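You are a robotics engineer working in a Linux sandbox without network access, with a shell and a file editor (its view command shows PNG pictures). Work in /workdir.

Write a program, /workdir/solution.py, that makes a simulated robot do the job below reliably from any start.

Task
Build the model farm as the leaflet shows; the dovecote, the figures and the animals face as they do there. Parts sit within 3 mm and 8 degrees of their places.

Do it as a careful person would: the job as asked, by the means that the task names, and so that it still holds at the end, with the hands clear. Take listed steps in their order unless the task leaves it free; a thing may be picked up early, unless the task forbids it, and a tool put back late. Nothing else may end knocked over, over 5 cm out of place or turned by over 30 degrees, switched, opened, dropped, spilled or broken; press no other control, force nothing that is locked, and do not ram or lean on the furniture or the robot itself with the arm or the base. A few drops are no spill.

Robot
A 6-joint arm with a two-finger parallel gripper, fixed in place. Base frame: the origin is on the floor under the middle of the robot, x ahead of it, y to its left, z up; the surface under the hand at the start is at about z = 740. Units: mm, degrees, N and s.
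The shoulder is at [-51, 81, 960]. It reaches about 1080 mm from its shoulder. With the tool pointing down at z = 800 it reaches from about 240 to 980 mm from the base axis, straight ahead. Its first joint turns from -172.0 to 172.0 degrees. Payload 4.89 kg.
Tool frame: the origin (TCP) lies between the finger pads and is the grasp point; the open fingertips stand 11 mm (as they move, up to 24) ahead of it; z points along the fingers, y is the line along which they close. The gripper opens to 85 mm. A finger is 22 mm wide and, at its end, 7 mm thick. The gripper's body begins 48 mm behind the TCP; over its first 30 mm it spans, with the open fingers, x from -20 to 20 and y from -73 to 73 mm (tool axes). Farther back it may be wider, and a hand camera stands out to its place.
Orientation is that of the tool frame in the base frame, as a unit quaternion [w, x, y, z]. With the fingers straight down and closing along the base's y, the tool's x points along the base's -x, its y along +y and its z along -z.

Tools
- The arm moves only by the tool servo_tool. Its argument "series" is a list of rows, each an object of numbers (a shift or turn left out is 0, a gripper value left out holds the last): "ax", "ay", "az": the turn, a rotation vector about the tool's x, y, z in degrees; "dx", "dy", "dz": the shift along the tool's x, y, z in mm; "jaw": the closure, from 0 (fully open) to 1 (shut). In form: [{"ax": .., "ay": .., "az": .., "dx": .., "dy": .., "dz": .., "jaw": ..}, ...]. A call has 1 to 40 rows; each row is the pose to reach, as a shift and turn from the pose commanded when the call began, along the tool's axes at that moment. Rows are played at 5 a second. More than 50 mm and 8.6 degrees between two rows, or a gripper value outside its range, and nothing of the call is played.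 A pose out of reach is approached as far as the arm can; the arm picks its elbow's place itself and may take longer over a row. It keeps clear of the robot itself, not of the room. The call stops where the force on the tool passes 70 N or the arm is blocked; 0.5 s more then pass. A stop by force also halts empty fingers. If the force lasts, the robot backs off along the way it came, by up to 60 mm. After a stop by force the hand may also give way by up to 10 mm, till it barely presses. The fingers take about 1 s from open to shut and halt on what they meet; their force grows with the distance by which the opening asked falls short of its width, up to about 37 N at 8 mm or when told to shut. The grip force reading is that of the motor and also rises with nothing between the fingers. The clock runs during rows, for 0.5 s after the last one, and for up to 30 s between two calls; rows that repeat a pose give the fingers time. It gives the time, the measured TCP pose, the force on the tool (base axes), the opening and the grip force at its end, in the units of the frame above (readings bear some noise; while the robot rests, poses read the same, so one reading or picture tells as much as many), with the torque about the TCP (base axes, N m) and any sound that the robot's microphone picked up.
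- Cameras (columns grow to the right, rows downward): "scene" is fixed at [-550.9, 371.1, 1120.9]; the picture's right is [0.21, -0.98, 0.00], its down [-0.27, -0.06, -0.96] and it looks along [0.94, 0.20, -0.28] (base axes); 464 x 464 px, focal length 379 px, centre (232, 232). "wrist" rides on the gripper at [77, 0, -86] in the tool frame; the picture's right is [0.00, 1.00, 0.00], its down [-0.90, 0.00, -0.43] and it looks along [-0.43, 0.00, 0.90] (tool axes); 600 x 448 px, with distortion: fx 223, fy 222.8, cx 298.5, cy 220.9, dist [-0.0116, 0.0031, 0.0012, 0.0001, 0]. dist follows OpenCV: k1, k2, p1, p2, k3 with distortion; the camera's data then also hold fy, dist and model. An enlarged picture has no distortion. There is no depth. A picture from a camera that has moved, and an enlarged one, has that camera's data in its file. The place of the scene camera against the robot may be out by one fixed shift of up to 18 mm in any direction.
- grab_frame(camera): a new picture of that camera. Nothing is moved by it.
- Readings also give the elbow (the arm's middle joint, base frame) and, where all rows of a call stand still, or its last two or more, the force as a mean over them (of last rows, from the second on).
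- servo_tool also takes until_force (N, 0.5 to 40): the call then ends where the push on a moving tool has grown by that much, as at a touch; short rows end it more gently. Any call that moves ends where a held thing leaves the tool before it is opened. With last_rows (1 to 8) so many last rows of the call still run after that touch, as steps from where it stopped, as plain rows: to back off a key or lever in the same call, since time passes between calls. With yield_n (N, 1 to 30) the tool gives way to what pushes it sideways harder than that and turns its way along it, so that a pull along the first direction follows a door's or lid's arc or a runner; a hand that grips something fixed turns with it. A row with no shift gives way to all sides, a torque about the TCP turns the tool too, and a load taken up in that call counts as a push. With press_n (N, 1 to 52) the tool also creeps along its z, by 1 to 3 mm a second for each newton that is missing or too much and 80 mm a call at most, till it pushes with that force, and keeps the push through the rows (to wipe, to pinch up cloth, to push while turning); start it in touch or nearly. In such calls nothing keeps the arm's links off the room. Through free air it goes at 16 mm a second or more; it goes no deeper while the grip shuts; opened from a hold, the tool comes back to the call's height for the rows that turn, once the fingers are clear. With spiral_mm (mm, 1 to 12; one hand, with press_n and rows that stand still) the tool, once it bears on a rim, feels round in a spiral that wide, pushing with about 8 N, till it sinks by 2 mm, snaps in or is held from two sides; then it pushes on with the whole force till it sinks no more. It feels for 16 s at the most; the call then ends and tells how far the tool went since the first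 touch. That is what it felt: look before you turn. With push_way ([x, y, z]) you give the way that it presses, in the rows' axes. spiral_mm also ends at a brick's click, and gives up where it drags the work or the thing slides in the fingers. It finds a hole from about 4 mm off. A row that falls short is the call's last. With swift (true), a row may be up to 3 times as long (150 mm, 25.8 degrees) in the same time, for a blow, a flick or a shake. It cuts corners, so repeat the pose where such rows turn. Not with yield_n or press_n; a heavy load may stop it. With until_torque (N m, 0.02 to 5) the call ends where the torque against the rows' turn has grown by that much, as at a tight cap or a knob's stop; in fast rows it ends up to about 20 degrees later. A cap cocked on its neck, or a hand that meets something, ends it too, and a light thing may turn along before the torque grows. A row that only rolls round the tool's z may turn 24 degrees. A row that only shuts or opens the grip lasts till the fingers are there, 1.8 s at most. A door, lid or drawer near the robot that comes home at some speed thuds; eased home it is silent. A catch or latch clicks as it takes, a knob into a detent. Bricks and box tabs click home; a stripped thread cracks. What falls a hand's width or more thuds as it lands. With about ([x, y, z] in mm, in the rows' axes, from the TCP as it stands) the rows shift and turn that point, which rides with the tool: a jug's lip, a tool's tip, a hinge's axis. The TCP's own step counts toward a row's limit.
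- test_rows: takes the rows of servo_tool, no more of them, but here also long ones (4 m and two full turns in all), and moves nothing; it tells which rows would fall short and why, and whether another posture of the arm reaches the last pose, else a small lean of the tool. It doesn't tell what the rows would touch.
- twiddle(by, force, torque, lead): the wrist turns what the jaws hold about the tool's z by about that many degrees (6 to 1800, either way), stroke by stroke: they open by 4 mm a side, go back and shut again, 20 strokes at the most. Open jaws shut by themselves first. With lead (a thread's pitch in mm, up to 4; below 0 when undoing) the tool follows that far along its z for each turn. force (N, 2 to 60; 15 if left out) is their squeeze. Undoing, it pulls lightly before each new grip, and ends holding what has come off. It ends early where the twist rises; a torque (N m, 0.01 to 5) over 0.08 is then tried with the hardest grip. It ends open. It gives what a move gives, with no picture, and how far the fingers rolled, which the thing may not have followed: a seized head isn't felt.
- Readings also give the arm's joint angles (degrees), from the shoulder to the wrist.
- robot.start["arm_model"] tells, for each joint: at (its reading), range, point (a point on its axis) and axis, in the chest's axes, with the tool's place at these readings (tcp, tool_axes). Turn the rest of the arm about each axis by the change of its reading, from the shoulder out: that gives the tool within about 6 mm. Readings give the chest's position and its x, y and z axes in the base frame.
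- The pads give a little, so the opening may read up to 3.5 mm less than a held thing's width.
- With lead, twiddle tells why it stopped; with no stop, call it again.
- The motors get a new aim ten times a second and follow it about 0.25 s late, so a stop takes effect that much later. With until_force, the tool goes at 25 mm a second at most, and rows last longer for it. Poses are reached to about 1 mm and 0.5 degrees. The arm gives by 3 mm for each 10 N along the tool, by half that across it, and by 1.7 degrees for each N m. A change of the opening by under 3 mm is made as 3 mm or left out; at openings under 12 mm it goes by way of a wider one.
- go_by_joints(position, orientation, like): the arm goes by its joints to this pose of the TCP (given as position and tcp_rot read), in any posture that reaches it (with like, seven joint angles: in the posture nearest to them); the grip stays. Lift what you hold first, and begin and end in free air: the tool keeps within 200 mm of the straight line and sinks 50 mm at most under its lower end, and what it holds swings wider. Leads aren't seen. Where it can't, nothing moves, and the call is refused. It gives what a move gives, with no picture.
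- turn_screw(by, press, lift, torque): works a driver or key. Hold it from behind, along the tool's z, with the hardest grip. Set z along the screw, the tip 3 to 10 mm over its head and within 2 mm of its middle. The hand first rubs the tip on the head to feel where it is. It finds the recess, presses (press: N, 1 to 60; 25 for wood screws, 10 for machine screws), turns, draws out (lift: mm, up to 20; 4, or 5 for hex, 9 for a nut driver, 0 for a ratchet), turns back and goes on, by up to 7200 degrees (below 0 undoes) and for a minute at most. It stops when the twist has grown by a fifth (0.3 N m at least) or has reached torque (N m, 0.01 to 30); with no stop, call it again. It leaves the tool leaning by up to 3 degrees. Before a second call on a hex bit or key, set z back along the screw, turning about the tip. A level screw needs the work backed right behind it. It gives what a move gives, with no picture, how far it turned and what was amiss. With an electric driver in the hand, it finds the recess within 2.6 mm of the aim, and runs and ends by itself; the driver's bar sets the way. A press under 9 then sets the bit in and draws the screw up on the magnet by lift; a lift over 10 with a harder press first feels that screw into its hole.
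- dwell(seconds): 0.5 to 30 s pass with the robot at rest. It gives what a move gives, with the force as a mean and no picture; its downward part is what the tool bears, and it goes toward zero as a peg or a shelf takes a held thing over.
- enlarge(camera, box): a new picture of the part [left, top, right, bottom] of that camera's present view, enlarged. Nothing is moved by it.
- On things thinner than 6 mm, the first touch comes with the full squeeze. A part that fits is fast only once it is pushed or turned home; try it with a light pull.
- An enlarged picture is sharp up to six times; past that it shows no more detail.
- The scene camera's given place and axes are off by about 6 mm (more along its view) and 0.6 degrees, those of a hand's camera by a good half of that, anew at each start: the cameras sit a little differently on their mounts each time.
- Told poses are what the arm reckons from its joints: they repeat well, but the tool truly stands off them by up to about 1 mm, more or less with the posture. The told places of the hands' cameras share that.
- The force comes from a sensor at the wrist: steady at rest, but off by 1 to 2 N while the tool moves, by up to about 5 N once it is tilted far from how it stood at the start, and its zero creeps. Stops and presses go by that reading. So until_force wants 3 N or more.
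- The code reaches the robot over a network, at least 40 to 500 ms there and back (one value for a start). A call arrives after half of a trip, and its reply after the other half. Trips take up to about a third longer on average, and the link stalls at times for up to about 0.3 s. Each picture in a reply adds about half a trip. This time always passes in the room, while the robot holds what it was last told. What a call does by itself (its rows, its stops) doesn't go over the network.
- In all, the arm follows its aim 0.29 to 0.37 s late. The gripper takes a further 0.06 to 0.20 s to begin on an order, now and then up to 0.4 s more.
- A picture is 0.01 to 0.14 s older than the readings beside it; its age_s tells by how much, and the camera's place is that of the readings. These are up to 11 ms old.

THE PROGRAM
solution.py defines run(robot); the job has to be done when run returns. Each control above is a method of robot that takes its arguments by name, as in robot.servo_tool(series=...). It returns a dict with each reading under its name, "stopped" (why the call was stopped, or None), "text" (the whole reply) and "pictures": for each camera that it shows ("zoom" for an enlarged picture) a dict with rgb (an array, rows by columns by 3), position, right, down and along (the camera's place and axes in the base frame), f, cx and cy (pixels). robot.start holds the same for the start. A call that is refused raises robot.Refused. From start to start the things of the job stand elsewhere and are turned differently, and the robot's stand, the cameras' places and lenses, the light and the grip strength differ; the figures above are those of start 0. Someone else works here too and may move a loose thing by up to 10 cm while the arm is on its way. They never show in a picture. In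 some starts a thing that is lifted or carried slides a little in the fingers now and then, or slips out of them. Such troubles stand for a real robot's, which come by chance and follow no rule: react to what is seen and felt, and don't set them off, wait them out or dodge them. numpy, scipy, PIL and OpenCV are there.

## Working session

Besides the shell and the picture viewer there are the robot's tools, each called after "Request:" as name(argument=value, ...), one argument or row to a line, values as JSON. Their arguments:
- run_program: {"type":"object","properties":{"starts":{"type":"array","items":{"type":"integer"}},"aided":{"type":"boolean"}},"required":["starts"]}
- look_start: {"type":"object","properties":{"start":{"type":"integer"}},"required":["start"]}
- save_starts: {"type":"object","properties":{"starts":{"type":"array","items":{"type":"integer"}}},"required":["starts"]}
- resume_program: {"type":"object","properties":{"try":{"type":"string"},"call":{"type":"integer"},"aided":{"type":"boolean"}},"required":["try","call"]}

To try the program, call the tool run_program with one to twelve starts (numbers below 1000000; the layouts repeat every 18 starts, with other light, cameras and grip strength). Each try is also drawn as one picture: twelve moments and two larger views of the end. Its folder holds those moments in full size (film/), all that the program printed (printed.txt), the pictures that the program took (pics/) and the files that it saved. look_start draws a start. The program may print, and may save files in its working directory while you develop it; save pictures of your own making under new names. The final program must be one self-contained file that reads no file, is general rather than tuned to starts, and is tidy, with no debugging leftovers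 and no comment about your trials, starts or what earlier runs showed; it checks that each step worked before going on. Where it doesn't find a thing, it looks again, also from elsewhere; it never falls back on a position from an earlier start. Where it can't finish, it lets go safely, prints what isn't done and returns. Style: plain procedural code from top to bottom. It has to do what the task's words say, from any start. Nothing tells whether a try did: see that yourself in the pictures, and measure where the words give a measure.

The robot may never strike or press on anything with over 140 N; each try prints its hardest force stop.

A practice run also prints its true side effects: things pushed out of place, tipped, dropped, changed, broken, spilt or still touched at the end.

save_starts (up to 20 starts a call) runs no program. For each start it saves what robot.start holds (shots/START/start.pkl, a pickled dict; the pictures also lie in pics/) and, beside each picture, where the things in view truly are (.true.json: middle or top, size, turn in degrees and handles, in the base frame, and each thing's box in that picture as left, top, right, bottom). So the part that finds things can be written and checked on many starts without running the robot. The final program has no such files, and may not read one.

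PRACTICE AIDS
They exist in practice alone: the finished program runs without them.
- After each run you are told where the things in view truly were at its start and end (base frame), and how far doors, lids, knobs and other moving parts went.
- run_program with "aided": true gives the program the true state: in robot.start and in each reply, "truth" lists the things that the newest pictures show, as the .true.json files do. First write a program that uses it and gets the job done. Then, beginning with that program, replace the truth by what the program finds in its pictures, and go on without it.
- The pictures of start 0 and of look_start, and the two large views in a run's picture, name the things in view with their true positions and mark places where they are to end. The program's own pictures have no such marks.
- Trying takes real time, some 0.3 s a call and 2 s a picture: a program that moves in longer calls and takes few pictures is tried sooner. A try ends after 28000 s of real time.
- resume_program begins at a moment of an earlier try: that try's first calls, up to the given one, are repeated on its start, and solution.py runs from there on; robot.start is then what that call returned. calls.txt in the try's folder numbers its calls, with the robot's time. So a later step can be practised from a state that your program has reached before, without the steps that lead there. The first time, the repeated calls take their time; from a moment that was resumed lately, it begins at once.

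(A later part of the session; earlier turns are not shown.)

```bash
sed -n 861,1300p /workdir/solution.py
```

```text
# ------------------------------------------------------------------------------------------------------------- plate

def match_pattern(image, pattern, x, y, yaws):
    """Where a square pattern fits best into an image whose pixels lie at x and y: a merit and the pose."""
    best, middle = (-np.inf, np.eye(4)), len(pattern) // 2
    pattern = np.float32(pattern / np.abs(pattern).sum())
    for yaw in yaws:
        turned = cv2.warpAffine(pattern, cv2.getRotationMatrix2D((middle, middle), -yaw, 1), pattern.shape)
        _, merit, _, (i, j) = cv2.minMaxLoc(cv2.filter2D(image, -1, turned, borderType=cv2.BORDER_CONSTANT))
        if merit > best[0]:
            best = merit, pose((x[j, i], y[j, i], 0)) @ turn(Z, yaw)
    return best


def match_plate(view, level):
    """Looks for the plate in a view whose frame has the board at this level. Gives a merit and the plate's pose."""
    cell, count = 3, 400
    ray = apply(view.pose, (*(view.size / 2 - view.centre) / view.f, 1)) - view.eye
    middle = view.eye + ray * np.clip((level + PLATE_TOP - view.eye[2]) / min(ray[2], -1e-3), 0, 1200)
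    x, y = np.meshgrid(*[(np.arange(count) - count / 2) * cell + m for m in middle[:2]])
    pixels = project(view, np.dstack([x, y, 0 * x + level + PLATE_TOP]))
    red, green, blue = np.log(sample(view.rgb, pixels).astype(np.float32) + 8).transpose(2, 0, 1)
    seen = in_frame(view, pixels).astype(np.float32)
    olive = green - red + .3 * np.clip(green - blue, 0, .5) - .3 * np.clip(4.2 - green, 0, 1)
    usual = cv2.blur(olive * seen, (151, 151)) / (cv2.blur(seen, (151, 151)) + 1e-3)
    olive = np.clip((olive - usual - .07) / .06, -1, 1) * seen
    u, v = np.meshgrid(*[(np.arange(141) - 70) * cell] * 2)
    pattern = np.where((abs(u) < 155) & (abs(v) < 90), 1, -.5 * ((abs(u) < 175) & (abs(v) < 110)))
    for sx, sy, length, width in SOCKETS:
        pattern[(abs(u - sx) < length / 2) & (abs(v - sy) < width / 2)] = -2
    merit, T = match_pattern(olive, pattern, x, y, range(0, 360, 3))
    return merit, raised(T, level)


def set_leaflet(job, T, width):
    """Maps the ground with the leaflet at this pose. Its pictures, above where parts may lie, are to be ignored."""
    job.ground = raise_heights(np.full(MAP_SIZE, TABLE, np.float32), job.furniture, np.eye(4))
    raise_heights(job.ground, solid(leaflet(width)), T)
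    job.leaflet = solid(leaflet(width)), T @ pose((0, 33, 80)), 0


def find_leaflet(views):
    """Looks for the leaflet's white lower edge on the table. Gives the pose of its middle, or None."""
    x, y = np.meshgrid(np.arange(-200, 520, 2.), np.arange(60, 360, 2.))
    total, seen = 0, 0
    for view in views:
        pixels = project(view, np.dstack([x, y, 0 * x + TABLE]))
        shown = in_frame(view, pixels) & (view.eye[1] < 100)
        total, seen = total + shown * np.log(sample(view.rgb, pixels)[..., 2] + 8.), seen + shown
    white = total / np.maximum(seen, 1)
    white = np.float32((white - np.median(white[seen > 0])) * (seen > 0))
    u, v = np.meshgrid(*[np.arange(-230, 231, 2)] * 2)
    merit, T = match_pattern(white, np.where((abs(u) < 211) & (v > 0), 1, -1) * (abs(v) < 10), x, y, range(-30, 31))
    return raised(T, TABLE) if merit > .3 else None


def close_in(job):
    """Leaves the leaflet only the room that it does take, since a part may have fallen in front of it."""
    if job.stand is not None:
        set_leaflet(job, job.stand, 460)


def set_farm(job, farm):
    job.farm = farm
    job.aim = job.tool = inverse(farm) @ job.told


def find_plate(job):
    """Finds the plate roughly: by the start's pictures first, then by searching round the robot from high up."""
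    level = TABLE_HEIGHT - TABLE
    guesses = [match_plate(place_view(make_view(picture), job.farm, job.mount), level)
               for picture in job.robot.start["pictures"].values()]
    spots = [T[:3, 3] for _, T in sorted(guesses, key=lambda guess: -guess[0])] + [job.tool[:3, 3]]
    spots += [apply(turn(Z, a), 620 * X) for a in (0, 35, 70, -35, -70)]
    for spot in spots[:1] + spots:
        over = pose((*spot[:2], level + 350), job.tool[:3, :3])
        if leeway(job, over) < 0 or not go(job, raised(job.tool, over[2, 3] - job.tool[2, 3])) or not go(job, over):
            continue
        view = snap(job, cube((*spot[:2], level), (230, 230, 0)))
        merit, T = match_plate(view, level)
        if merit > .45:
            set_farm(job, T)
            return place_view(view, job.farm, job.mount)
    return None


def socket_rims(view):
    """Points on the near rims of the sockets that the view shows, and the ways from them into the green."""
    points, normals = [], []
    for x, y, *size in SOCKETS:
        for normal, share in itertools.product((X, -X, Y, -Y), np.linspace(-.33, .33, 5)):
            points.append((x, y, PLATE_TOP) + (normal / 2 + np.cross(Z, normal) * share) * (*size, 0))
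            normals.append(normal)
    points, normals = np.array(points), np.array(normals)
    keep = (((view.eye - points) * normals).sum(1) > 0) & in_sight(view, points, view.hand)
    return points[keep], normals[keep]


def stripe_borders():
    """Points round the light stripes on the open fingers, in the tool's frame, and the ways from them into these."""
    top, rows = finger_tip(85) - 37.1, []
    for side in (-1, 1):
        rows += [(11, side * 44.17, z, 0, side, 0) for z in np.linspace(top + 2, top + 29, 60)]
        rows += [(11, side * 49.23, z, 0, -side, 0) for z in np.linspace(top + 2, top + 15, 40)]
        rows += [(11, side * y, top, 0, 0, 1) for y in np.linspace(45.2, 48.2, 50)]
    return np.hsplit(np.array(rows), 2)


def bright_edges(view, points, normals, reach):
    """Looks near the points for where it gets brighter along the normals. Gives the points and normals for which it
    does, and the pixels."""
    if not len(points):
        return points, normals, points[:, :2]
    steps = np.arange(-reach - 1.5, reach + 1.5, .04)
    pixels = project(view, points[:, None] + normals[:, None] * steps[:, None])
    slope = ndimage.gaussian_filter1d(sample(view.light, pixels)[..., 1], 10, order=1, mode="nearest")
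    best = np.arange(len(points)), (slope * (np.abs(steps) < reach)).argmax(1)
    keep = (slope[best] > .0006) & (np.abs(steps[best[1]]) < reach - .05)
    return points[keep], normals[keep], pixels[best][keep]


def edge_misses(view, points, normals, pixels, facing):
    """How far the edges seen lie from the points, measured in the faces that bear them."""
    rays = np.c_[(pixels - view.centre) / view.f, np.ones(len(pixels))] @ view.pose[:3, :3].T
    lengths = (points - view.eye) @ facing / (rays @ facing)
    return ((view.eye + rays * lengths[:, None] - points) * normals).sum(1)


def solve_mount(job, views, fingers):
    """Solves for the plate's pose and the hand camera's true place. Tells whether all the edges agree."""
    rough, guess = job.farm, np.zeros(13)

    def misses(x):
        rows = [edge_misses(place_view(view, rough @ nudge(x), x[6:]), *edges, Z) for view, edges in zip(views, rims)]
        return np.concatenate(rows + [edge_misses(place_view(fingers, fingers.tool, x[6:]), *stripes, X),
                                      x[6:] / (40, 40, 60, 4, 4, 4, 3)])

    for reach, close in ((9, 0), (8, 0), (5, 0), (3, 0), (1.5, 2.5), (1.2, 1.5), (1, 1)):
        rims = [bright_edges(place_view(view, rough @ nudge(guess), guess[6:]), *socket_rims(view), reach)
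                for view in views]
        stripes = bright_edges(place_view(fingers, fingers.tool, guess[6:]), *stripe_borders(), close)
        fit = least_squares(misses, guess, loss="cauchy", f_scale=max(reach, close) / 4)
        guess = fit.x
    set_farm(job, rough @ nudge(guess[:6] * (1, 1, 1, 0, 0, 1)))
    job.mount = guess[6:]
    for view in views:
        place_view(view, job.farm, job.mount)
    return sum(len(edges[0]) for edges in rims) > 250 and np.median(np.abs(fit.fun)) < .3


def plate_views(job):
    """Pictures of the plate from five sides."""
    map_heights(job)
    return [view for azimuth, slant, side in ((-135, 35, 180), (-90, 40, -90), (-45, 35, 0), (45, 25, 60), (0, 0, -60))
            for view in look(job, PLATE_TOP * Z, (150, 85, 0), azimuth, slant, 290, side)]


def calibrate(job):
    """Pictures the plate from several sides, and the fingers; from that, sets up the farm's frame, the camera and
    the colours. Tells whether it worked."""
    first = find_plate(job)
    if first is None:
        return False
    fingers = snap(job, apply(job.tool, cube((0, 0, finger_tip(85) - 19), (13, 54, 23))))
    for earlier in ([first], [], []):
        views = earlier + plate_views(job)
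        if solve_mount(job, views, fingers):
            job.colours = colour_table(views)
            return True
    return False


# ------------------------------------------------------------------------------------------------------------ search

# Colours as logarithms against the plate's green: brightness and its spread; then for red and for blue against green
# the mean, its change with brightness and the spread.
COLOURS = [(OCHRE, -.01, .31, .15, -.21, .023, -.11, .56, .057), (TILE, -.23, .40, .43, -.24, .070, .08, .18, .059),
           (WALNUT, -.68, .25, .24, .03, .042, .04, -.10, .080), (WALNUT, -.32, .25, .15, -.27, .027, .18, .31, .045),
           (STONE, .13, .27, .02, -.14, .026, .21, .18, .039), (RECESS, -.15, .35, .04, -.05, .030, .18, .10, .043),
           (BRASS, -.27, .34, .20, -.25, .041, -.23, .60, .199), (LEAF, -.25, .34, -.23, .02, .072, .07, .05, .046),
           (MOSS, -.41, .32, -.01, -.02, .038, .05, .01, .071), (GREY, -.02, .27, .01, -.14, .028, .28, .15, .044),
           (WHITE, .24, .27, -.01, -.19, .041, .26, .20, .054), (BLACK, -.60, .35, 0, 0, .052, .26, .01, .079),
           (BLUE, .02, .24, -.24, .09, .087, .49, -.08, .082), (RED, -.30, .37, .56, -.41, .157, .20, .11, .080),
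           (CLOAK, -.42, .32, .17, -.04, .032, .14, .04, .046), (STRAW, .13, .25, .09, -.23, .037, .10, .27, .071),
           (LILAC, .22, .20, .02, -.19, .042, .56, -.34, .122), (GRASS, -.01, .15, 0, 0, .020, 0, .13, .030),
           (WOOD, -.09, .21, .17, -.21, .030, .06, .19, .060), (WOOD, -.42, .18, .20, -.09, .026, .01, -.04, .053)]
BLANK = 64 ** 3
WEIGHTS = np.array([.2, 1])  # of colours and edges


def colour_table(views):
    """For each material and colour code: the log odds that the colour shows this material and not the bare ground."""
    lawn = np.array([(x, y, PLATE_TOP) for x in range(-145, 145, 10) for y in (-80, -35, -22)])
    pixels = [project(view, lawn) for view in views]
    green = np.median(np.vstack([sample(view.rgb, p[None])[0][in_frame(view, p)] for view, p in zip(views, pixels)]), 0)
    r, g, b = np.log((np.indices((64, 64, 64)).reshape(3, -1).T * 4 + 42) / (green + 40)).T
    likely = np.zeros((WOOD + 1, BLANK), np.float32)
    for material, bright, spread0, red, slope1, spread1, blue, slope2, spread2 in COLOURS:
        light = (r + g + b) / 3 - bright
        misfit = ((light / spread0) ** 2 + ((r - g - red - slope1 * light) / spread1) ** 2
                  + ((b - g - blue - slope2 * light) / spread2) ** 2)
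        likely[material] += (1 + misfit / 6) ** -4.5 / (spread0 * spread1 * spread2)
    return np.pad(np.clip(np.log(likely / (.5 * likely[WOOD] + .3 * likely[GRASS] + 4)), -2, 2), ((0, 0), (0, 1)))


def obstacles(job, without=None):
    """All known things but one part, as in_sight() takes them."""
    return [(job.furniture, np.eye(4), -.1)] + [(part.kind.shape, part.pose, .5) for part in job.parts
                                                if part is not without and part.pose is not None]


def stroke(direction, half):
    """A small picture of a line through its middle."""
    x, y = np.meshgrid(*[np.arange(-half, half + 1)] * 2)
    across, along = y * np.cos(direction) - x * np.sin(direction), x * np.cos(direction) + y * np.sin(direction)
    return (np.maximum(1 - np.abs(across), 0) * (np.abs(along) <= half + .3)).astype(np.float32)


def edge_maps(rgb):
    """For eight directions: each pixel's distance from a crisp edge that runs that way. Also the edges' density."""
    logs = np.log(rgb + np.float32(45))
    ways = np.arange(8, dtype=np.float32) * np.pi / 8
    slopes = []
    for blur in (1.1, 3.5):
        dx, dy = (cv2.Sobel(cv2.GaussianBlur(logs, (0, 0), blur), -1, 1 - k, k) / 8 for k in (0, 1))
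        across = [cv2.filter2D(dy * np.cos(a) - dx * np.sin(a), -1, stroke(a, 3) / stroke(a, 3).sum()) for a in ways]
        slopes.append(np.sqrt([cv2.transform(slope ** 2, np.ones((1, 3))) for slope in across]))
    fine, coarse = slopes
    crisp = (fine - coarse > max(.007, 4 * np.percentile(fine[:, ::5, ::5], 25))) & (fine > .85 * fine.max(0))
    edges = crisp & [slope >= cv2.dilate(slope, np.uint8(stroke(a + np.pi / 2, 2) > .4))
                     for a, slope in zip(ways, fine)]
    maps = np.array([cv2.distanceTransform(np.uint8(~edge), cv2.DIST_L2, 3) for edge in edges])
    return np.minimum(maps * 4, 255).astype(np.uint8), cv2.GaussianBlur(np.float32(np.any(edges, 0)), (0, 0), 7)


def prepare(job, views, covers):
    """Gives each view its edge maps and a colour code for each pixel. The furniture's edges are left blank, and so is
    what the hand or one of the covers may fill."""
    for view in views:
        if view.edges is None:
            view.edges, view.density = edge_maps(view.rgb)
        r, g, b = (cv2.GaussianBlur(view.rgb, (0, 0), .8) >> 2).astype(np.int32).transpose(2, 0, 1)
        view.codes = np.ascontiguousarray(r << 12 | g << 6 | b)
        blank = np.zeros(r.shape, np.uint8)
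        blank.put(pixel_numbers(view, project(view, job.seams)), 1)
        for shape, T, _ in covers + view.hand + [job.leaflet]:
            for corners in shape.corners:
                pixels = np.clip(project(view, apply(T, corners)), -9999, 9999).round().astype(np.int32)
                cv2.fillConvexPoly(blank, cv2.convexHull(pixels), 1)
        view.codes[cv2.dilate(blank, np.ones((5, 5), np.uint8)) > 0] = BLANK
        view.codes[[0, -1]] = view.codes[:, [0, -1]] = BLANK


def pixel_numbers(view, pixels):
    pixels = np.clip(pixels + .5, 0, view.size - 1).astype(np.int32)
    return pixels[..., 1] * view.size[0] + pixels[..., 0]


def likeness(job, kind, poses, views, count=SPOTS, reach=2.):
    """For each pose: the mean log odds of the colours where the part would show in the prepared views, and the share
    of its edges that have an edge within reach."""
    skin, rim = kind.shape.skin, kind.shape.rim
    middles = spread(poses, kind.centre[None])[:, 0]
    totals, weights = np.zeros((2, len(poses))), np.full((2, len(poses)), .03 * count)
    for view in views:
        near = np.flatnonzero(in_frame(view, project(view, middles)))
        sights = (np.einsum("pji,pj->pi", poses[near, :3, :3], view.eye - middles[near]) @ SIGHTS.T).argmax(1)
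        points = spread(poses[near], skin.at[:count])
        weight = kind.showing[sights, :count] * (points[..., 2] > job.ground.take(cells(points)) - 1)
        codes = view.codes.take(pixel_numbers(view, project(view, points)))
        totals[0, near] += (weight * job.colours[skin.material[:count], codes]).sum(1)
        weights[0, near] += weight.sum(1)
        lines = kind.lines[sights, :count]
        pixels = project(view, spread(poses[near], rim.at[lines]))
        along = project(view, spread(poses[near], (rim.at + rim.way)[lines])) - pixels
        numbers = pixel_numbers(view, pixels)
        ways = np.rint(np.arctan2(along[..., 1], along[..., 0]) * 8 / np.pi).astype(np.int32) % 8
        scale = view.f / np.linalg.norm(middles[near] - view.eye, axis=1, keepdims=True)
        misses = view.edges.take(ways * view.codes.size + numbers) / (4 * reach * scale)
        weight = np.where(view.codes.take(numbers) == BLANK, 0, 1)
        totals[1, near] += (weight / (1 + misses ** 2)).sum(1)
        weights[1, near] += .25 * count + .75 * weight.sum(1)
    return totals / weights


def views_of(kind, T, views):
    return [view for view in views if in_frame(view, project(view, apply(T, kind.centre)), 5)]


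def judge(job, kind, T, views, others, **options):
    """Fits a pose to the prepared views. Gives a merit from edges and colours, and the pose."""
    views = views_of(kind, T, views)
    T, shares = fit_pose(kind.shape, T, views, others, **options)
    if np.isnan(shares).all():
        return -1., T
    return np.nanmean(shares) + .2 * likeness(job, kind, T[None], views)[0, 0] - .3 * (np.isfinite(shares).sum() < 2), T


def levelled(kind, T):
    """The pose, turned about the part's centre till it has a face to lie on at the bottom."""
    middle = apply(T, kind.centre)
    return pose(middle) @ turn_onto(min(kind.lies @ T[:3, :3].T, key=lambda way: way[2]), -Z) @ pose(-middle) @ T


def settle(job, kind, fit, views, others):
    """Lays a fitted pose level if it nearly is and the views agree."""
    merit, T = fit[0], levelled(kind, fit[1])
    tilt = np.linalg.norm(turn_vector(T @ inverse(fit[1])))
    if tilt > (24 if kind.build is finial else 12):
        return fit
    sink = headroom([job.heights], T[None], kind.cloud)[0, 0]
    level = judge(job, kind, raised(T, -sink) if abs(sink) < 5 else T, views, others,
                  reaches=(2, 1.2, .8), slack=(3, 3, .05 if abs(sink) < 5 else 1, .01, .01, 5))
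    return level if level[0] > merit - (.15 if tilt < 3 else .07) else fit


def marks_seen(kind, T, view, others):
    """How many more of a part's one-sided marks are found than missed. Those on its other edges tell nothing."""
    rim, chosen = kind.shape.rim, outline(kind.shape, T, view, others + view.hand, 1500)[0]
    marked = kind.marks[chosen]
    if marked.sum() < 4 or marked.all():
        return 0
    pixels, normals, scale = edge_frames(view, apply(T, rim.at[chosen]), rim.way[chosen] @ T[:3, :3].T)
    offset, contrast = find_edges(view, pixels, normals, max(1.5, 1.2 * scale.mean()))
    found = (np.abs(offset) < np.maximum(1, .6 * scale)) * np.clip(contrast / .06 - .15, 0, 1)
    return (found - .4)[marked & (cdist(pixels, pixels[~marked]).min(1) > np.maximum(2, 1.3 * scale))].sum()


def true_facing(kind, T, views, others):
    """Of the quarter turns of a pose, the one that the part's one-sided marks bear out best."""
    if len(kind.alike) > 1:
        return T
    poses = [T @ turn(Z, yaw) for yaw in (0, 90, 180, 270)]
    merits = [sum(marks_seen(kind, U, view, others) for view in views) for U in poses]
    return poses[np.argmax(np.add(merits, (8, 0, 0, 0)))]


def lower(job, kind, poses):
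    """Lets each pose down till the part touches what lies below."""
    poses[:, 2, 3] -= headroom([job.heights], poses, kind.cloud[:len(kind.corners) + 70])[0]
    return poses


def tumble(kind, count):
    """Random ways in which the part may lie, some of them leaning."""
    leans = RANDOM.normal(size=(count, 3)) * (14, 14, 0) * (RANDOM.random((count, 1)) < .35)
    yaws = RANDOM.uniform(0, 360, (count, 1)) * Z
    poses = np.array([turn_onto(down, -Z) for down in kind.lies])
    poses = poses[RANDOM.integers(len(poses), size=count) * (RANDOM.random(count) < .8)]
    poses[:, :3, :3] = matrices(leans) @ matrices(yaws) @ poses[:, :3, :3]
    return poses


def scatter(job, kind, views, region, count):
    """Random resting poses that put some spot of the part where the views show edges and its colour."""
    x, y = (a.ravel() for a in np.meshgrid(*[np.arange(low, high, 5.) for low, high in region]))
    ground = np.c_[x, y, job.heights.take(cells(np.c_[x, y]))]
    points = np.vstack([ground + Z * height for height in (6, 18, 36)])
    spots = RANDOM.integers(SPOTS, size=count)
    materials, numbers = np.unique(kind.shape.skin.material[spots], return_inverse=True)
    total, seen = np.zeros((len(materials), len(points))), np.ones(len(points))
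    for view in views:
        pixels = pixel_numbers(view, project(view, points))
        shown = np.flatnonzero(view.codes.take(pixels) != BLANK)
        total[:, shown] += (job.colours[materials[:, None], view.codes.take(pixels[shown])]
                            + 20 * np.minimum(view.density.take(pixels[shown]), .1) - 1)
        seen[shown] += 1
    poses = tumble(kind, count)
    poses[:, :3, 3] = -np.einsum("pij,pj->pi", poses[:, :3, :3], kind.shape.skin.at[spots])
    for number, chance in enumerate(np.exp(2.5 * (total + 1) / seen) * (seen > 1) + 1e-9):
        poses[numbers == number, :3, 3] += RANDOM.choice(points, (numbers == number).sum(), p=chance / chance.sum())
    return lower(job, kind, poses)


def jiggle(kind, poses, size):
    """Random changes of the poses: mostly small, now and then a quarter or half turn or a wholly new way to lie."""
    count = len(poses)
    sizes = size * RANDOM.choice((.3, .6, 1), (count, 1))
    levers = np.maximum(np.ptp(kind.corners, axis=0)[[[1, 0, 0], [2, 2, 1]]].max(0) / 2, 12)
    turns = RANDOM.normal(size=(count, 3)) * sizes * 50 / levers
    turns = np.einsum("pij,pj->pi", poses[:, :3, :3], turns)
    turns[RANDOM.random(count) < .5, :2] = 0
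    axes = np.eye(3)[RANDOM.integers(3, size=count)]
    flips = axes * RANDOM.choice((0, 90, 180, 270), (count, 1), p=(.85, .04, .07, .04))
    moved = poses.copy()
    moved[:, :3, :3] = matrices(turns) @ poses[:, :3, :3] @ matrices(flips)
    fresh = RANDOM.random(count) < size / 30
    moved[fresh, :3, :3] = tumble(kind, fresh.sum())[:, :3, :3]
    moved[:, :3, 3] += (poses - moved)[:, :3, :3] @ kind.shape.middle + RANDOM.normal(size=(count, 3)) * sizes
    return moved


def distance(kind, T, U):
    """How far the part's corners move from one pose to the other, at the most; poses that look alike count as one."""
    return np.linalg.norm(spread(U @ np.array(kind.alike), kind.corners) - apply(T, kind.corners), axis=2).max(1).min()


def distinct(kind, poses, merits):
    """The five best poses that differ from each other."""
    best = []
    for T in poses[np.argsort(-merits)[:300]]:
        if len(best) < 5 and all(distance(kind, T, U) > 6 for U in best):
            best.append(T)
    return best


def search(job, kind, views, region):
    """Improves many random poses step by step; no place may take up more than a part of them. Gives the best few."""
    def rate(poses, count, reach):
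        on_leaflet = job.ground.take(cells(spread(poses, kind.centre[None])[:, 0])) > 35
        return WEIGHTS @ likeness(job, kind, poses, views, count, reach) - on_leaflet

    poses = scatter(job, kind, views, region, 15000)
    merits = rate(poses, 30, 5)
    for keep, count, size, rounds in ((900, 30, 8, 3), (380, 45, 5, 4), (170, 80, 3, 5), (80, 150, 1.6, 5)):
        poses = poses[np.argsort(-merits)[:3000]]
        middles = spread(poses, kind.shape.middle[None])[:, 0]
        rivals = np.tril(cdist(middles, middles) < 35, -1).sum(1)
        poses = poses[rivals < keep / 4][:keep]
        for _ in range(rounds):
            tries = np.vstack([poses, lower(job, kind, jiggle(kind, np.tile(poses, (6, 1, 1)), size))])
            merits = rate(tries, count, .8 + size * .4).reshape(7, -1)
            poses, merits = tries[merits.argmax(0) * len(poses) + np.arange(len(poses))], merits.max(0)
    return distinct(kind, poses, merits)


def sits(kind, T, place):
    """Tells whether a part at this pose is in a place. The canopy may lean there."""
    return kind is place.kind and distance(kind, T, place.pose) < (10 if kind.build is canopy else 4.5)


def sitter(job, place):
    """The part that sits in a place, or None."""
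    return next((part for part in job.parts if part.pose is not None and sits(part.kind, part.pose, place)), None)


def overlaps(job, part, T):
    """Tells whether the part at this pose would be inside another part, by more than its tenon. In its place it may be
```

```bash
sed -n 1301,1700p /workdir/solution.py
```

```text
    inside the parts that it bears."""
    if any(place.tries and sits(part.kind, T, place) and sitter(job, place) is None for place in job.places):
        return False
    points = part.kind.shape.skin.at[:200]
    points = apply(T, points[points[:, 2] > part.kind.depth])
    return any((gaps(shape, apply(inverse(U), points)).min(1) < -1.5).mean() > .06
               or np.linalg.norm(apply(U, shape.middle) - apply(T, part.kind.shape.middle)) < 6
               for shape, U, _ in obstacles(job, part)[1:] if np.linalg.norm(U[:3, 3] - T[:3, 3]) < 170)


def borne(job, kind, T):
    """Tells whether the part at this pose touches known things on all sides of its centre, and so can rest there."""
    points = apply(T, kind.cloud)
    touching = (points - apply(T, kind.centre))[points[:, 2] < job.wide[1].take(cells(points)) + 3]
    ways = np.array([apply(turn(Z, heading), X) for heading in range(0, 360, 30)])
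    return len(touching) > 0 and (touching @ ways.T).max(0).min() > -8


def choose(job, part, guesses, views, least, **options):
    """Gives the part the best of the guessed poses, if the views bear it out. Gives the best one's merit and pose.

    A place that the part may have been set into needs less proof, a pose in which nothing known bears it needs more.
    """
    others = obstacles(job, part)
    fits = [judge(job, part.kind, T, views, others, **options) for T in guesses]
    fits = sorted([fit for fit in fits if not overlaps(job, part, fit[1])],
                  key=lambda fit: -fit[0] - .15 * borne(job, part.kind, fit[1]))
    merit, T = fits[0] if fits else (-1, np.eye(4))
    if any(place.tries and sits(part.kind, T, place) for place in job.places):
        least = min(least, .58)
    elif not borne(job, part.kind, T):
        least = .95
    if merit > least:
        part.pose = true_facing(part.kind, settle(job, part.kind, fits[0], views, others)[1], views, others)
    return merit, T


def usual_poses(job, kind):
    """A part's poses in its slots, and in each place where it may have been set: fully home, or cocked on the rim."""
    yaws, mouth = range(0, 360, 90)[:4 // len(kind.alike) + 1], pose(kind.depth * Z)
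    seats = kind.play + [raised(mouth @ turn(axis, 13) @ inverse(mouth), 5) for axis in (X, -X, Y, -Y)]
    return ([pose((*slot, 0)) @ turn(Z, yaw) for slot in kind.slots for yaw in yaws]
            + [place.pose @ T for place in job.places if place.kind is kind and place.tries for T in seats])


def find_parts(job, views, region, least=.68):
    """Looks for all lost parts in the views, large ones first: in their slots and places, then where they were last
    and anywhere in the region. There, a find with a middling merit is noted as a hint, to be looked at closely."""
    lost = sorted([part for part in job.parts if part.pose is None], key=lambda part: -len(part.kind.shape.skin.at))
    map_heights(job)
    prepare(job, views, [])
    for part in lost:
        part.hint = None
        usual = np.reshape([T for T in usual_poses(job, part.kind) if not overlaps(job, part, T)], (-1, 4, 4))
        usual = usual[np.argsort(-WEIGHTS @ likeness(job, part.kind, usual, views))[:5]]
        choose(job, part, usual, views, least + .02, reaches=(3, 2, 1.2, .8), slack=(2, 2, .3, .7, .7, 2))
    for part in [part for part in lost if part.pose is None]:
        map_heights(job)
        prepare(job, views, obstacles(job)[1:])
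        guesses = search(job, part.kind, views, region) + ([] if part.last is None else [part.last])
        merit, T = choose(job, part, guesses, views, least, reaches=(3, 2, 1.2, .8))
        part.hint = T if .45 < merit < 1 and borne(job, part.kind, T) else None
    map_heights(job)


# ------------------------------------------------------------------------------------------------------------- grips

TABLE_AREA = ((-560, 550), (-254, 300))
PAD = 36  # the length of a finger's pad
LANES = np.array([0, 3, 7, 11, 15, 19, 24, 32, 45, 60])
BITES = np.array([5.5, 7.5, 9.5, 12, 15, 18, 21, 25, 29, 34, 40, 47, 55, 63])
SPARES = {5: 2.5, 9: 1, 16: 0}  # by how much the fingers may be opened wider than the part, and the cost of it
REGRIP = 9  # the cost of putting a part down and taking it up anew


def closing_ways(kind):
    """The directions along which the fingers may close on a part: across two opposite flats."""
    if kind.build in FIGURES:
        return [X] + [apply(turn(Z, a), X) for a in range(18, 180, 36)]
    if kind.build is cypress:
        return [apply(turn(Z, a), X) for a in range(15, 180, 30)]
    if kind.build is finial:
        return [apply(turn(Z, a), X) for a in np.arange(22.5, 180, 45)]
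    return [X, Y, Z]


def pinches(points, facing, centre, spacing):
    """The sound pinches of a part that is given in the tool's axes: rows of the TCP, the width and a flaw.

    facing is the part of each point's normal that lies along the closing direction. Of pinches that lie closer
    together than spacing, the best is kept.
    """
    best = {}
    for lane in np.unique(np.r_[LANES, -LANES]) + centre[0]:
        aside = np.abs(points[:, 0] - lane)
        if (aside < 7).sum() < 10:
            continue
        near = aside < 23
        (x, y, z), aside, normal = points[near].T, aside[near], facing[near]
        tips = z[aside < 11].min() + BITES[:, None]
        pad = (aside < 10) & (z < tips - 1) & (z > tips - PAD)
        high, low = np.where(pad, y, -999).max(1, keepdims=True), np.where(pad, y, 999).min(1, keepdims=True)
        bulging = ((y > high + 1.2) | (y < low - 1.2)) & (z < tips + 2) & ((aside < 13) | (z < tips - PAD))
        sides = pad & (y > high - .5) & (normal > .96), pad & (y < low + .5) & (normal < -.96)
        for k in np.flatnonzero((np.minimum(sides[0].sum(1), sides[1].sum(1)) > 1) & ~bulging.any(1)):
            width = (high - low)[k, 0]
            patches = [np.c_[x[side[k]], z[side[k]]] for side in sides]
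            middles = [patch.mean(0) for patch in patches]
            sizes = [np.sqrt(patch.var(0).sum()) for patch in patches]
            depth = tips[k, 0] - finger_tip(min(width, 85))
            skew = np.linalg.norm(middles[0] - middles[1]) - sum(sizes)
            if 4 < width < 77 and skew < 2 and z.min() > depth - 43 and points[:, 2].min() > depth - 56:
                contact = np.mean(middles, 0)
                flaw = ((np.linalg.norm(contact - centre[::2]) + 12) / (np.mean(sizes) + 2) * .7 + max(skew + 2, 0) * .3
                        + abs(contact[0] - lane) * .25 + abs(lane - centre[0]) * .03
                        + max(7 - tips[k, 0] + contact[1], 0) * .4)
                group = k, round((lane - centre[0]) / spacing)
                if flaw < best.get(group, [11])[-1]:
                    best[group] = lane, (high + low)[k, 0] / 2, depth, width, flaw
    return best.values()


def holds(kind, way):
    """The pieces of a part that may be pinched along a direction, as sets of their numbers."""
    return [range(len(kind.body.hulls))] + [[0], [1]] * int(kind.build is canopy and way[0] == 1)


def find_grips(kind):
    """All sound grips of a part: the tool's poses in the part's frame, the widths and the flaws."""
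    if kind.grips is None:
        skin, tools, rows = kind.body.skin, [], []
        spacing = 4 if kind.build is cypress else 16  # the cypresses' places are tight
        for y, pieces in [(way, pieces) for way in closing_ways(kind) for pieces in holds(kind, way)]:
            points, normals, mine = skin.at[:5000], skin.normal[:5000], np.isin(skin.piece[:5000], pieces)
            for degrees in range(0, 360, 15):
                z = apply(turn(y, degrees), unit(np.cross(y, X if abs(y[0]) < .5 else Z)))
                axes = np.c_[np.cross(y, z), y, z]
                for *place, width, flaw in pinches(points[mine] @ axes, normals[mine] @ y, kind.centre @ axes, spacing):
                    rest = points[~mine][:600] @ axes - place
                    if all((gaps(hand(min(round(width) + spare, 85)).front, rest) > 1).all() for spare in (0, 8, 16)):
                        tools += [pose(axes @ place, axes), pose(axes @ place, axes * (-1, -1, 1))]
                        rows += [(width, flaw)] * 2
        widths, flaws = np.array(rows).T
        kind.grips = SimpleNamespace(tools=np.array(tools), widths=widths.round().astype(int), flaws=flaws)
    return kind.grips


@functools.cache
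def sweep(width, spare):
    """Points of the hand as it opens from a width and draws back."""
    shut, wide = hand(width).cloud, hand(min(width + spare, 85)).cloud
    return np.vstack([wide, shut[shut[:, 2] > finger_tip(width) - 3], wide[::5] - 20 * Z, wide[2::5] - 45 * Z])


def lean_cost(cosines):
    degrees = np.degrees(np.arccos(np.clip(cosines, -1, 1)))
    return np.where(degrees < 62, (degrees / 28) ** 2 + degrees / 30, np.inf)


def room_cost(job, tools, widths, spares):
    """For tool poses: a cost for leaning, awkward postures and lack of room, and the best of the spare openings."""
    costs = np.full((len(spares), len(tools)), np.inf)
    fit = leeway(job, np.array([tools, raised(tools, 70), raised(tools @ pose(-45 * Z), 70)])).min(0) > 3
    base = lean_cost(-tools[:, 2, 2]) + 2 * (leeway(job, tools) < 40)
    for width in np.unique(widths):
        chosen = np.flatnonzero(fit & np.isfinite(base) & (widths == width))
        for number, (spare, cost) in enumerate(spares.items()):
            room = headroom(job.wide, tools[chosen], sweep(width, spare))
            costs[number, chosen] = np.where(room[0] > 1.2, cost + (2, 4, 1.5) @ np.clip(1 - room / 5, 0, 1), np.inf)
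            chosen = chosen[room[0] > 1.2]
    return base + costs.min(0), np.array(list(spares))[costs.argmin(0)]


def rest_pose(kind, down):
    """The part at rest on the board with this direction pointing down, its centre over the origin."""
    T = turn_onto(down, -Z) @ pose(-kind.centre)
    return raised(T, -apply(T, kind.corners)[:, 2].min())


def rest_costs(kind):
    """For each way that the part can rest and each grip: the cost of that grip on open ground."""
    grips = find_grips(kind)
    costs = np.full((len(kind.rests), len(grips.tools)), np.inf)
    for number, down in enumerate(kind.rests):
        tools = rest_pose(kind, down) @ grips.tools
        leans = lean_cost(-tools[:, 2, 2])
        for width in np.unique(grips.widths):
            chosen = np.flatnonzero(np.isfinite(leans) & (grips.widths == width))
            room = (tools[chosen, 2, :3] @ sweep(width, 9).T).min(1) + tools[chosen, 2, 3]
            costs[number, chosen] = np.where(room > 2, leans[chosen] + 7 * np.clip(1 - room / 5, 0, 1), np.inf)
    return costs


def blind(job, tools, spot):
    """For each tool pose: whether something stands between the hand's camera and the spot."""
    eyes = (tools @ job.camera)[:, None, :3, 3]
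    line = spot + (eyes - spot) * np.linspace(.1, 1, 25)[:, None]
    return (line[..., 2] < job.heights.take(cells(line))).any(1)


def goal_costs(job, place):
    """For each grip: the cost of setting the part into its place with it, and the part's pose there. The camera should
    see the place, and not from straight above, where the part hides its own foot."""
    kind, grips = place.kind, find_grips(place.kind)
    goals = place.pose @ np.array(kind.alike)
    mouth = place.pose[:3, 3] + (kind.depth + 5) * Z
    costs = np.array([room_cost(job, tools, grips.widths, {6: 0})[0]
                      + 1.5 * blind(job, raised(tools, kind.depth), mouth)
                      + 4 * (unit((tools @ job.camera)[:, :3, 3] - place.pose[:3, 3])[:, 2] > .97)
                      for tools in goals[:, None] @ grips.tools])
    return costs.min(0), goals[costs.argmin(0)]


def find_plan(job, part, place, aside=False):
    """The cheapest grip for the part as it lies. It leads to the place, or else to a rest from where a better grip
    can be had; for a part that is only to be moved aside, always to a rest. Gives None if there is no way."""
    kind, grips = part.kind, find_grips(part.kind)
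    map_heights(job, part)
    direct, goals = goal_costs(job, place)
    resting = rest_costs(kind)
    onward = direct = direct + grips.flaws
    for _ in range(3):
        seconds = resting + onward
        detours = resting + .6 * grips.flaws + seconds.min(1, keepdims=True) + REGRIP
        rests, onward = np.where(detours.min(0) < direct, detours.argmin(0), -1), np.minimum(detours.min(0), direct)
    if aside:
        rests, onward = detours.argmin(0), detours.min(0)
    tools = part.pose @ grips.tools
    useful = np.flatnonzero(np.isfinite(onward))
    costs, spares = room_cost(job, tools[useful], grips.widths[useful], SPARES)
    costs += onward[useful]
    for failed in part.failed:
        costs += 4 * np.exp(-np.linalg.norm(grips.tools[useful] - failed, axis=(1, 2)) / 8)
    for best in np.argsort(costs)[:40]:
        k = useful[best]
        if np.isfinite(costs[best]):
            second = seconds[rests[k]].argmin()  # second ^ 1 is the same grip with the camera on the other side
            first, *others = ((grips.tools[n], grips.widths[n]) for n in (k, second, second ^ 1))
            goal = goals[k] if rests[k] < 0 else free_spot(job, part, kind.rests[rests[k]], [first], others)
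            if goal is not None:
                return SimpleNamespace(number=k, grip=grips.tools[k], width=grips.widths[k], spare=spares[best],
                                       goal=goal, final=rests[k] < 0, cost=costs[best])
    return None


def free_spot(job, part, down, firsts, seconds):
    """A pose on the bare board with room all round, in which one of the first grips and one of the second can be used.
    A grip is the tool's pose in the part's frame and the width."""
    kind = part.kind
    lying = rest_pose(kind, down)
    spots = np.array([(x, y, 0) for x in range(-375, 376, 25) for y in (-165, -140, -115, -60)])
    poses = np.array([pose(spot) @ turn(Z, yaw) @ lying for spot in spots for yaw in range(0, 360, 30)])
    ring = apply(lying, kind.cloud[::3]) * (1, 1, 0)
    halo = apply(inverse(lying), np.vstack([ring + 12 * way for way in (X, -X, Y, -Y)]))
    poses = poses[(headroom(job.wide[-1:], poses, halo)[0] > -.5) & (headroom([-job.heights], poses, halo)[0] < .5)]
    costs = np.linalg.norm(poses[:, :2, 3], axis=1) / 200
    for grips in (firsts, seconds):
        costs += np.min([room_cost(job, poses @ tool, np.full(len(poses), width), {16: 0})[0]
                         for tool, width in grips], 0)
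    return poses[costs.argmin()] if np.isfinite(costs).any() else None


def find_slide(job, part, place):
    """For a part that is hemmed in: a short shift along the ground after which it can be gripped well, or None."""
    kind, start, found = part.kind, part.pose, []
    if apply(start, kind.corners)[:, 2].min() > PLATE_TOP + 5:
        return None
    map_heights(job, part)
    middle, least = apply(start, kind.centre), min(headroom([job.heights], start[None], kind.cloud)[0, 0], 0) - 2.5
    for length in (10, 25, 50, 90, 140):
        for shift in [apply(turn(Z, heading), length * X) for heading in range(0, 360, 45)]:
            path = np.array([pose(shift * share) @ start for share in np.linspace(0, 1, 8)])
            if headroom([job.heights], path, kind.cloud).min() > least and on_table(middle + shift, 14):
                flat = lower(job, kind, levelled(kind, path[-1])[None])[0]
                part.pose = flat if borne(job, kind, flat) else path[-1]
                plan = find_plan(job, part, place)
                steps = np.abs(job.heights.take(cells(cube(middle + shift, 12))) - job.heights.take(cells(middle)))
                if plan is not None:
                    found.append((plan.cost + length / 10 + steps.mean() + RANDOM.uniform(0, 4), shift))
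        if found and length > 10:
            break
    part.pose = start
    return min(found, key=lambda entry: entry[0])[1] if found else None


def on_table(point, margin):
    return all(low + margin < value < high - margin for value, (low, high) in zip(point, TABLE_AREA))


# ------------------------------------------------------------------------------------------------------------ finding

def lose(part):
    part.last, part.pose = part.last if part.pose is None else part.pose, None


def fit_plate(job, views, shifts):
    """The plate's pose as the views show it, sought from each of the shifts, and the mean share of matched edges."""
    others = [(shape, T, 1.5) for shape, T, _ in obstacles(job)[1:]]
    fits = [fit_pose(job.lawn, pose(shift) @ job.plate, views, others, (6, 4, 2, 1), (3, 3, .05, .01, .01, 1))
            for shift in shifts]
    return max(((T, mean_share(shares)) for T, shares in fits), key=lambda fit: fit[1])


def track_plate(job, views):
    """The plate lies loose. If the views hint that it has been pushed, it is pictured anew from all sides, and all
    that is on it goes along."""
    T, share = fit_plate(job, views, [0 * X])
    if share < .3 or share > .55 and np.abs(apply(T, job.lawn.every) - apply(job.plate, job.lawn.every)).max() > 1.3:
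        T, share = fit_plate(job, plate_views(job), cube(0 * X, (5, 5, 0))[::2].tolist() + [0 * X])
        if share > .6:
            for thing in [part for part in (sitter(job, place) for place in job.places) if part] + job.places:
                thing.pose = T @ inverse(job.plate) @ thing.pose
            job.plate = T


def refit(job, part, views, reaches, slack):
    """Fits a part's pose anew. Gives the share of matched edges, the pose and how many views showed it."""
    others = obstacles(job, part)
    fits = [fit_pose(part.kind.shape, part.pose @ T, views, others, reaches, slack) for T in part.kind.play]
    T, shares = fits[np.argmax([mean_share(shares, 0) + .04 * (k == 0) for k, (_, shares) in enumerate(fits)])]
    return mean_share(shares, 0), true_facing(part.kind, T, views, others), np.isfinite(shares).sum()


def review(job, views):
    """Checks each known part that two or more of the views show; one that is not where it was counts as lost."""
    track_plate(job, views)
    for part in [part for part in job.parts if part.pose is not None]:
        share, T, count = refit(job, part, views_of(part.kind, part.pose, views), (1.5, 1, .8), (1, 1, .3, .7, .7, 2))
        if count > 1 and (share < .45 or distance(part.kind, part.pose, T) > 3):
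            lose(part)


def survey(job, azimuths, rows):
    """Pictures the table in rows of tiles from several sides and finds all parts. Gives the views."""
    tiles = [(x, y, 15) for x in (-420, -140, 140, 420) for y in rows[::1 if x in (-420, 140) else -1]]
    views = []
    map_heights(job)
    for azimuth in azimuths:
        tiles.reverse()
        for tile in tiles:
            views += look(job, np.array(tile), (140, 95, 20), azimuth, 33, 380)
    review(job, views)
    find_parts(job, views, (TABLE_AREA[0], (rows[0] - 94, rows[-1] + 110)))
    return views


def look_around(job, spot, radius, least=.68):
    """Pictures the surroundings of a spot from four sides and finds the parts there anew."""
    views = []
    map_heights(job)
    for azimuth, slant in ((-150, 35), (-30, 35), (90, 20), (-90, 42)):
        views += look(job, np.r_[spot[:2], 20], (radius + 30, radius + 30, 20), azimuth, slant, 230 + radius)
    review(job, views)
    region = [np.clip((middle - radius, middle + radius), *span) for middle, span in zip(spot, TABLE_AREA)]
    find_parts(job, views, region, least)


def make_sure(job, part):
    """Follows up a hint of a part, if there is one. Tells whether the part's pose is known then."""
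    if part.hint is not None:
        lose(part)
        look_around(job, apply(part.hint, part.kind.centre), 70)
        part.hint = None
    return part.pose is not None


def recover(job, part):
    """Tells whether a part's pose is known or can be found. It is sought where it was and all over the table, then
    again with the gap by the leaflet, and at last where it was with less rigour."""
    spot = None if part.last is None else apply(part.last, part.kind.centre)
    for radius, azimuths, rows in ((130, (-115, -15, 150), (-160, 25)), (190, (-165, -65, 40), (-160, 10, 180))):
        if not make_sure(job, part) and len(rows) > 2:
            close_in(job)
        if part.pose is None and spot is not None:
            look_around(job, spot, radius)
        if not make_sure(job, part):
            survey(job, azimuths, rows)
    if not make_sure(job, part) and spot is not None:
        look_around(job, spot, 60, .45)
        part.hint = None
    return part.pose is not None


# ----------------------------------------------------------------------------------------------------------- handling

FAR = 16  # a part that has moved farther than this in the fingers is put down and gripped anew
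HOPS = np.array(sorted(itertools.product(range(-2, 3), range(-2, 3), [0]), key=np.linalg.norm)[:13])


def picture_of(job, kind, T, margin):
    points = apply(T, kind.corners)
    return snap(job, np.vstack([points + margin * way for way in (X, -X, Y, -Y)]))


def still_there(job, part, view, least, slack):
    """Checks that at least such a share of a part's edges shows where it should, and that it faces as was thought.
    Corrects its pose."""
    share, T, _ = refit(job, part, [view], (2.5, 1.5, 1, .7), slack)
    if share < least or np.linalg.norm(apply(T, part.kind.centre) - apply(part.pose, part.kind.centre)) > 6:
        lose(part)
```

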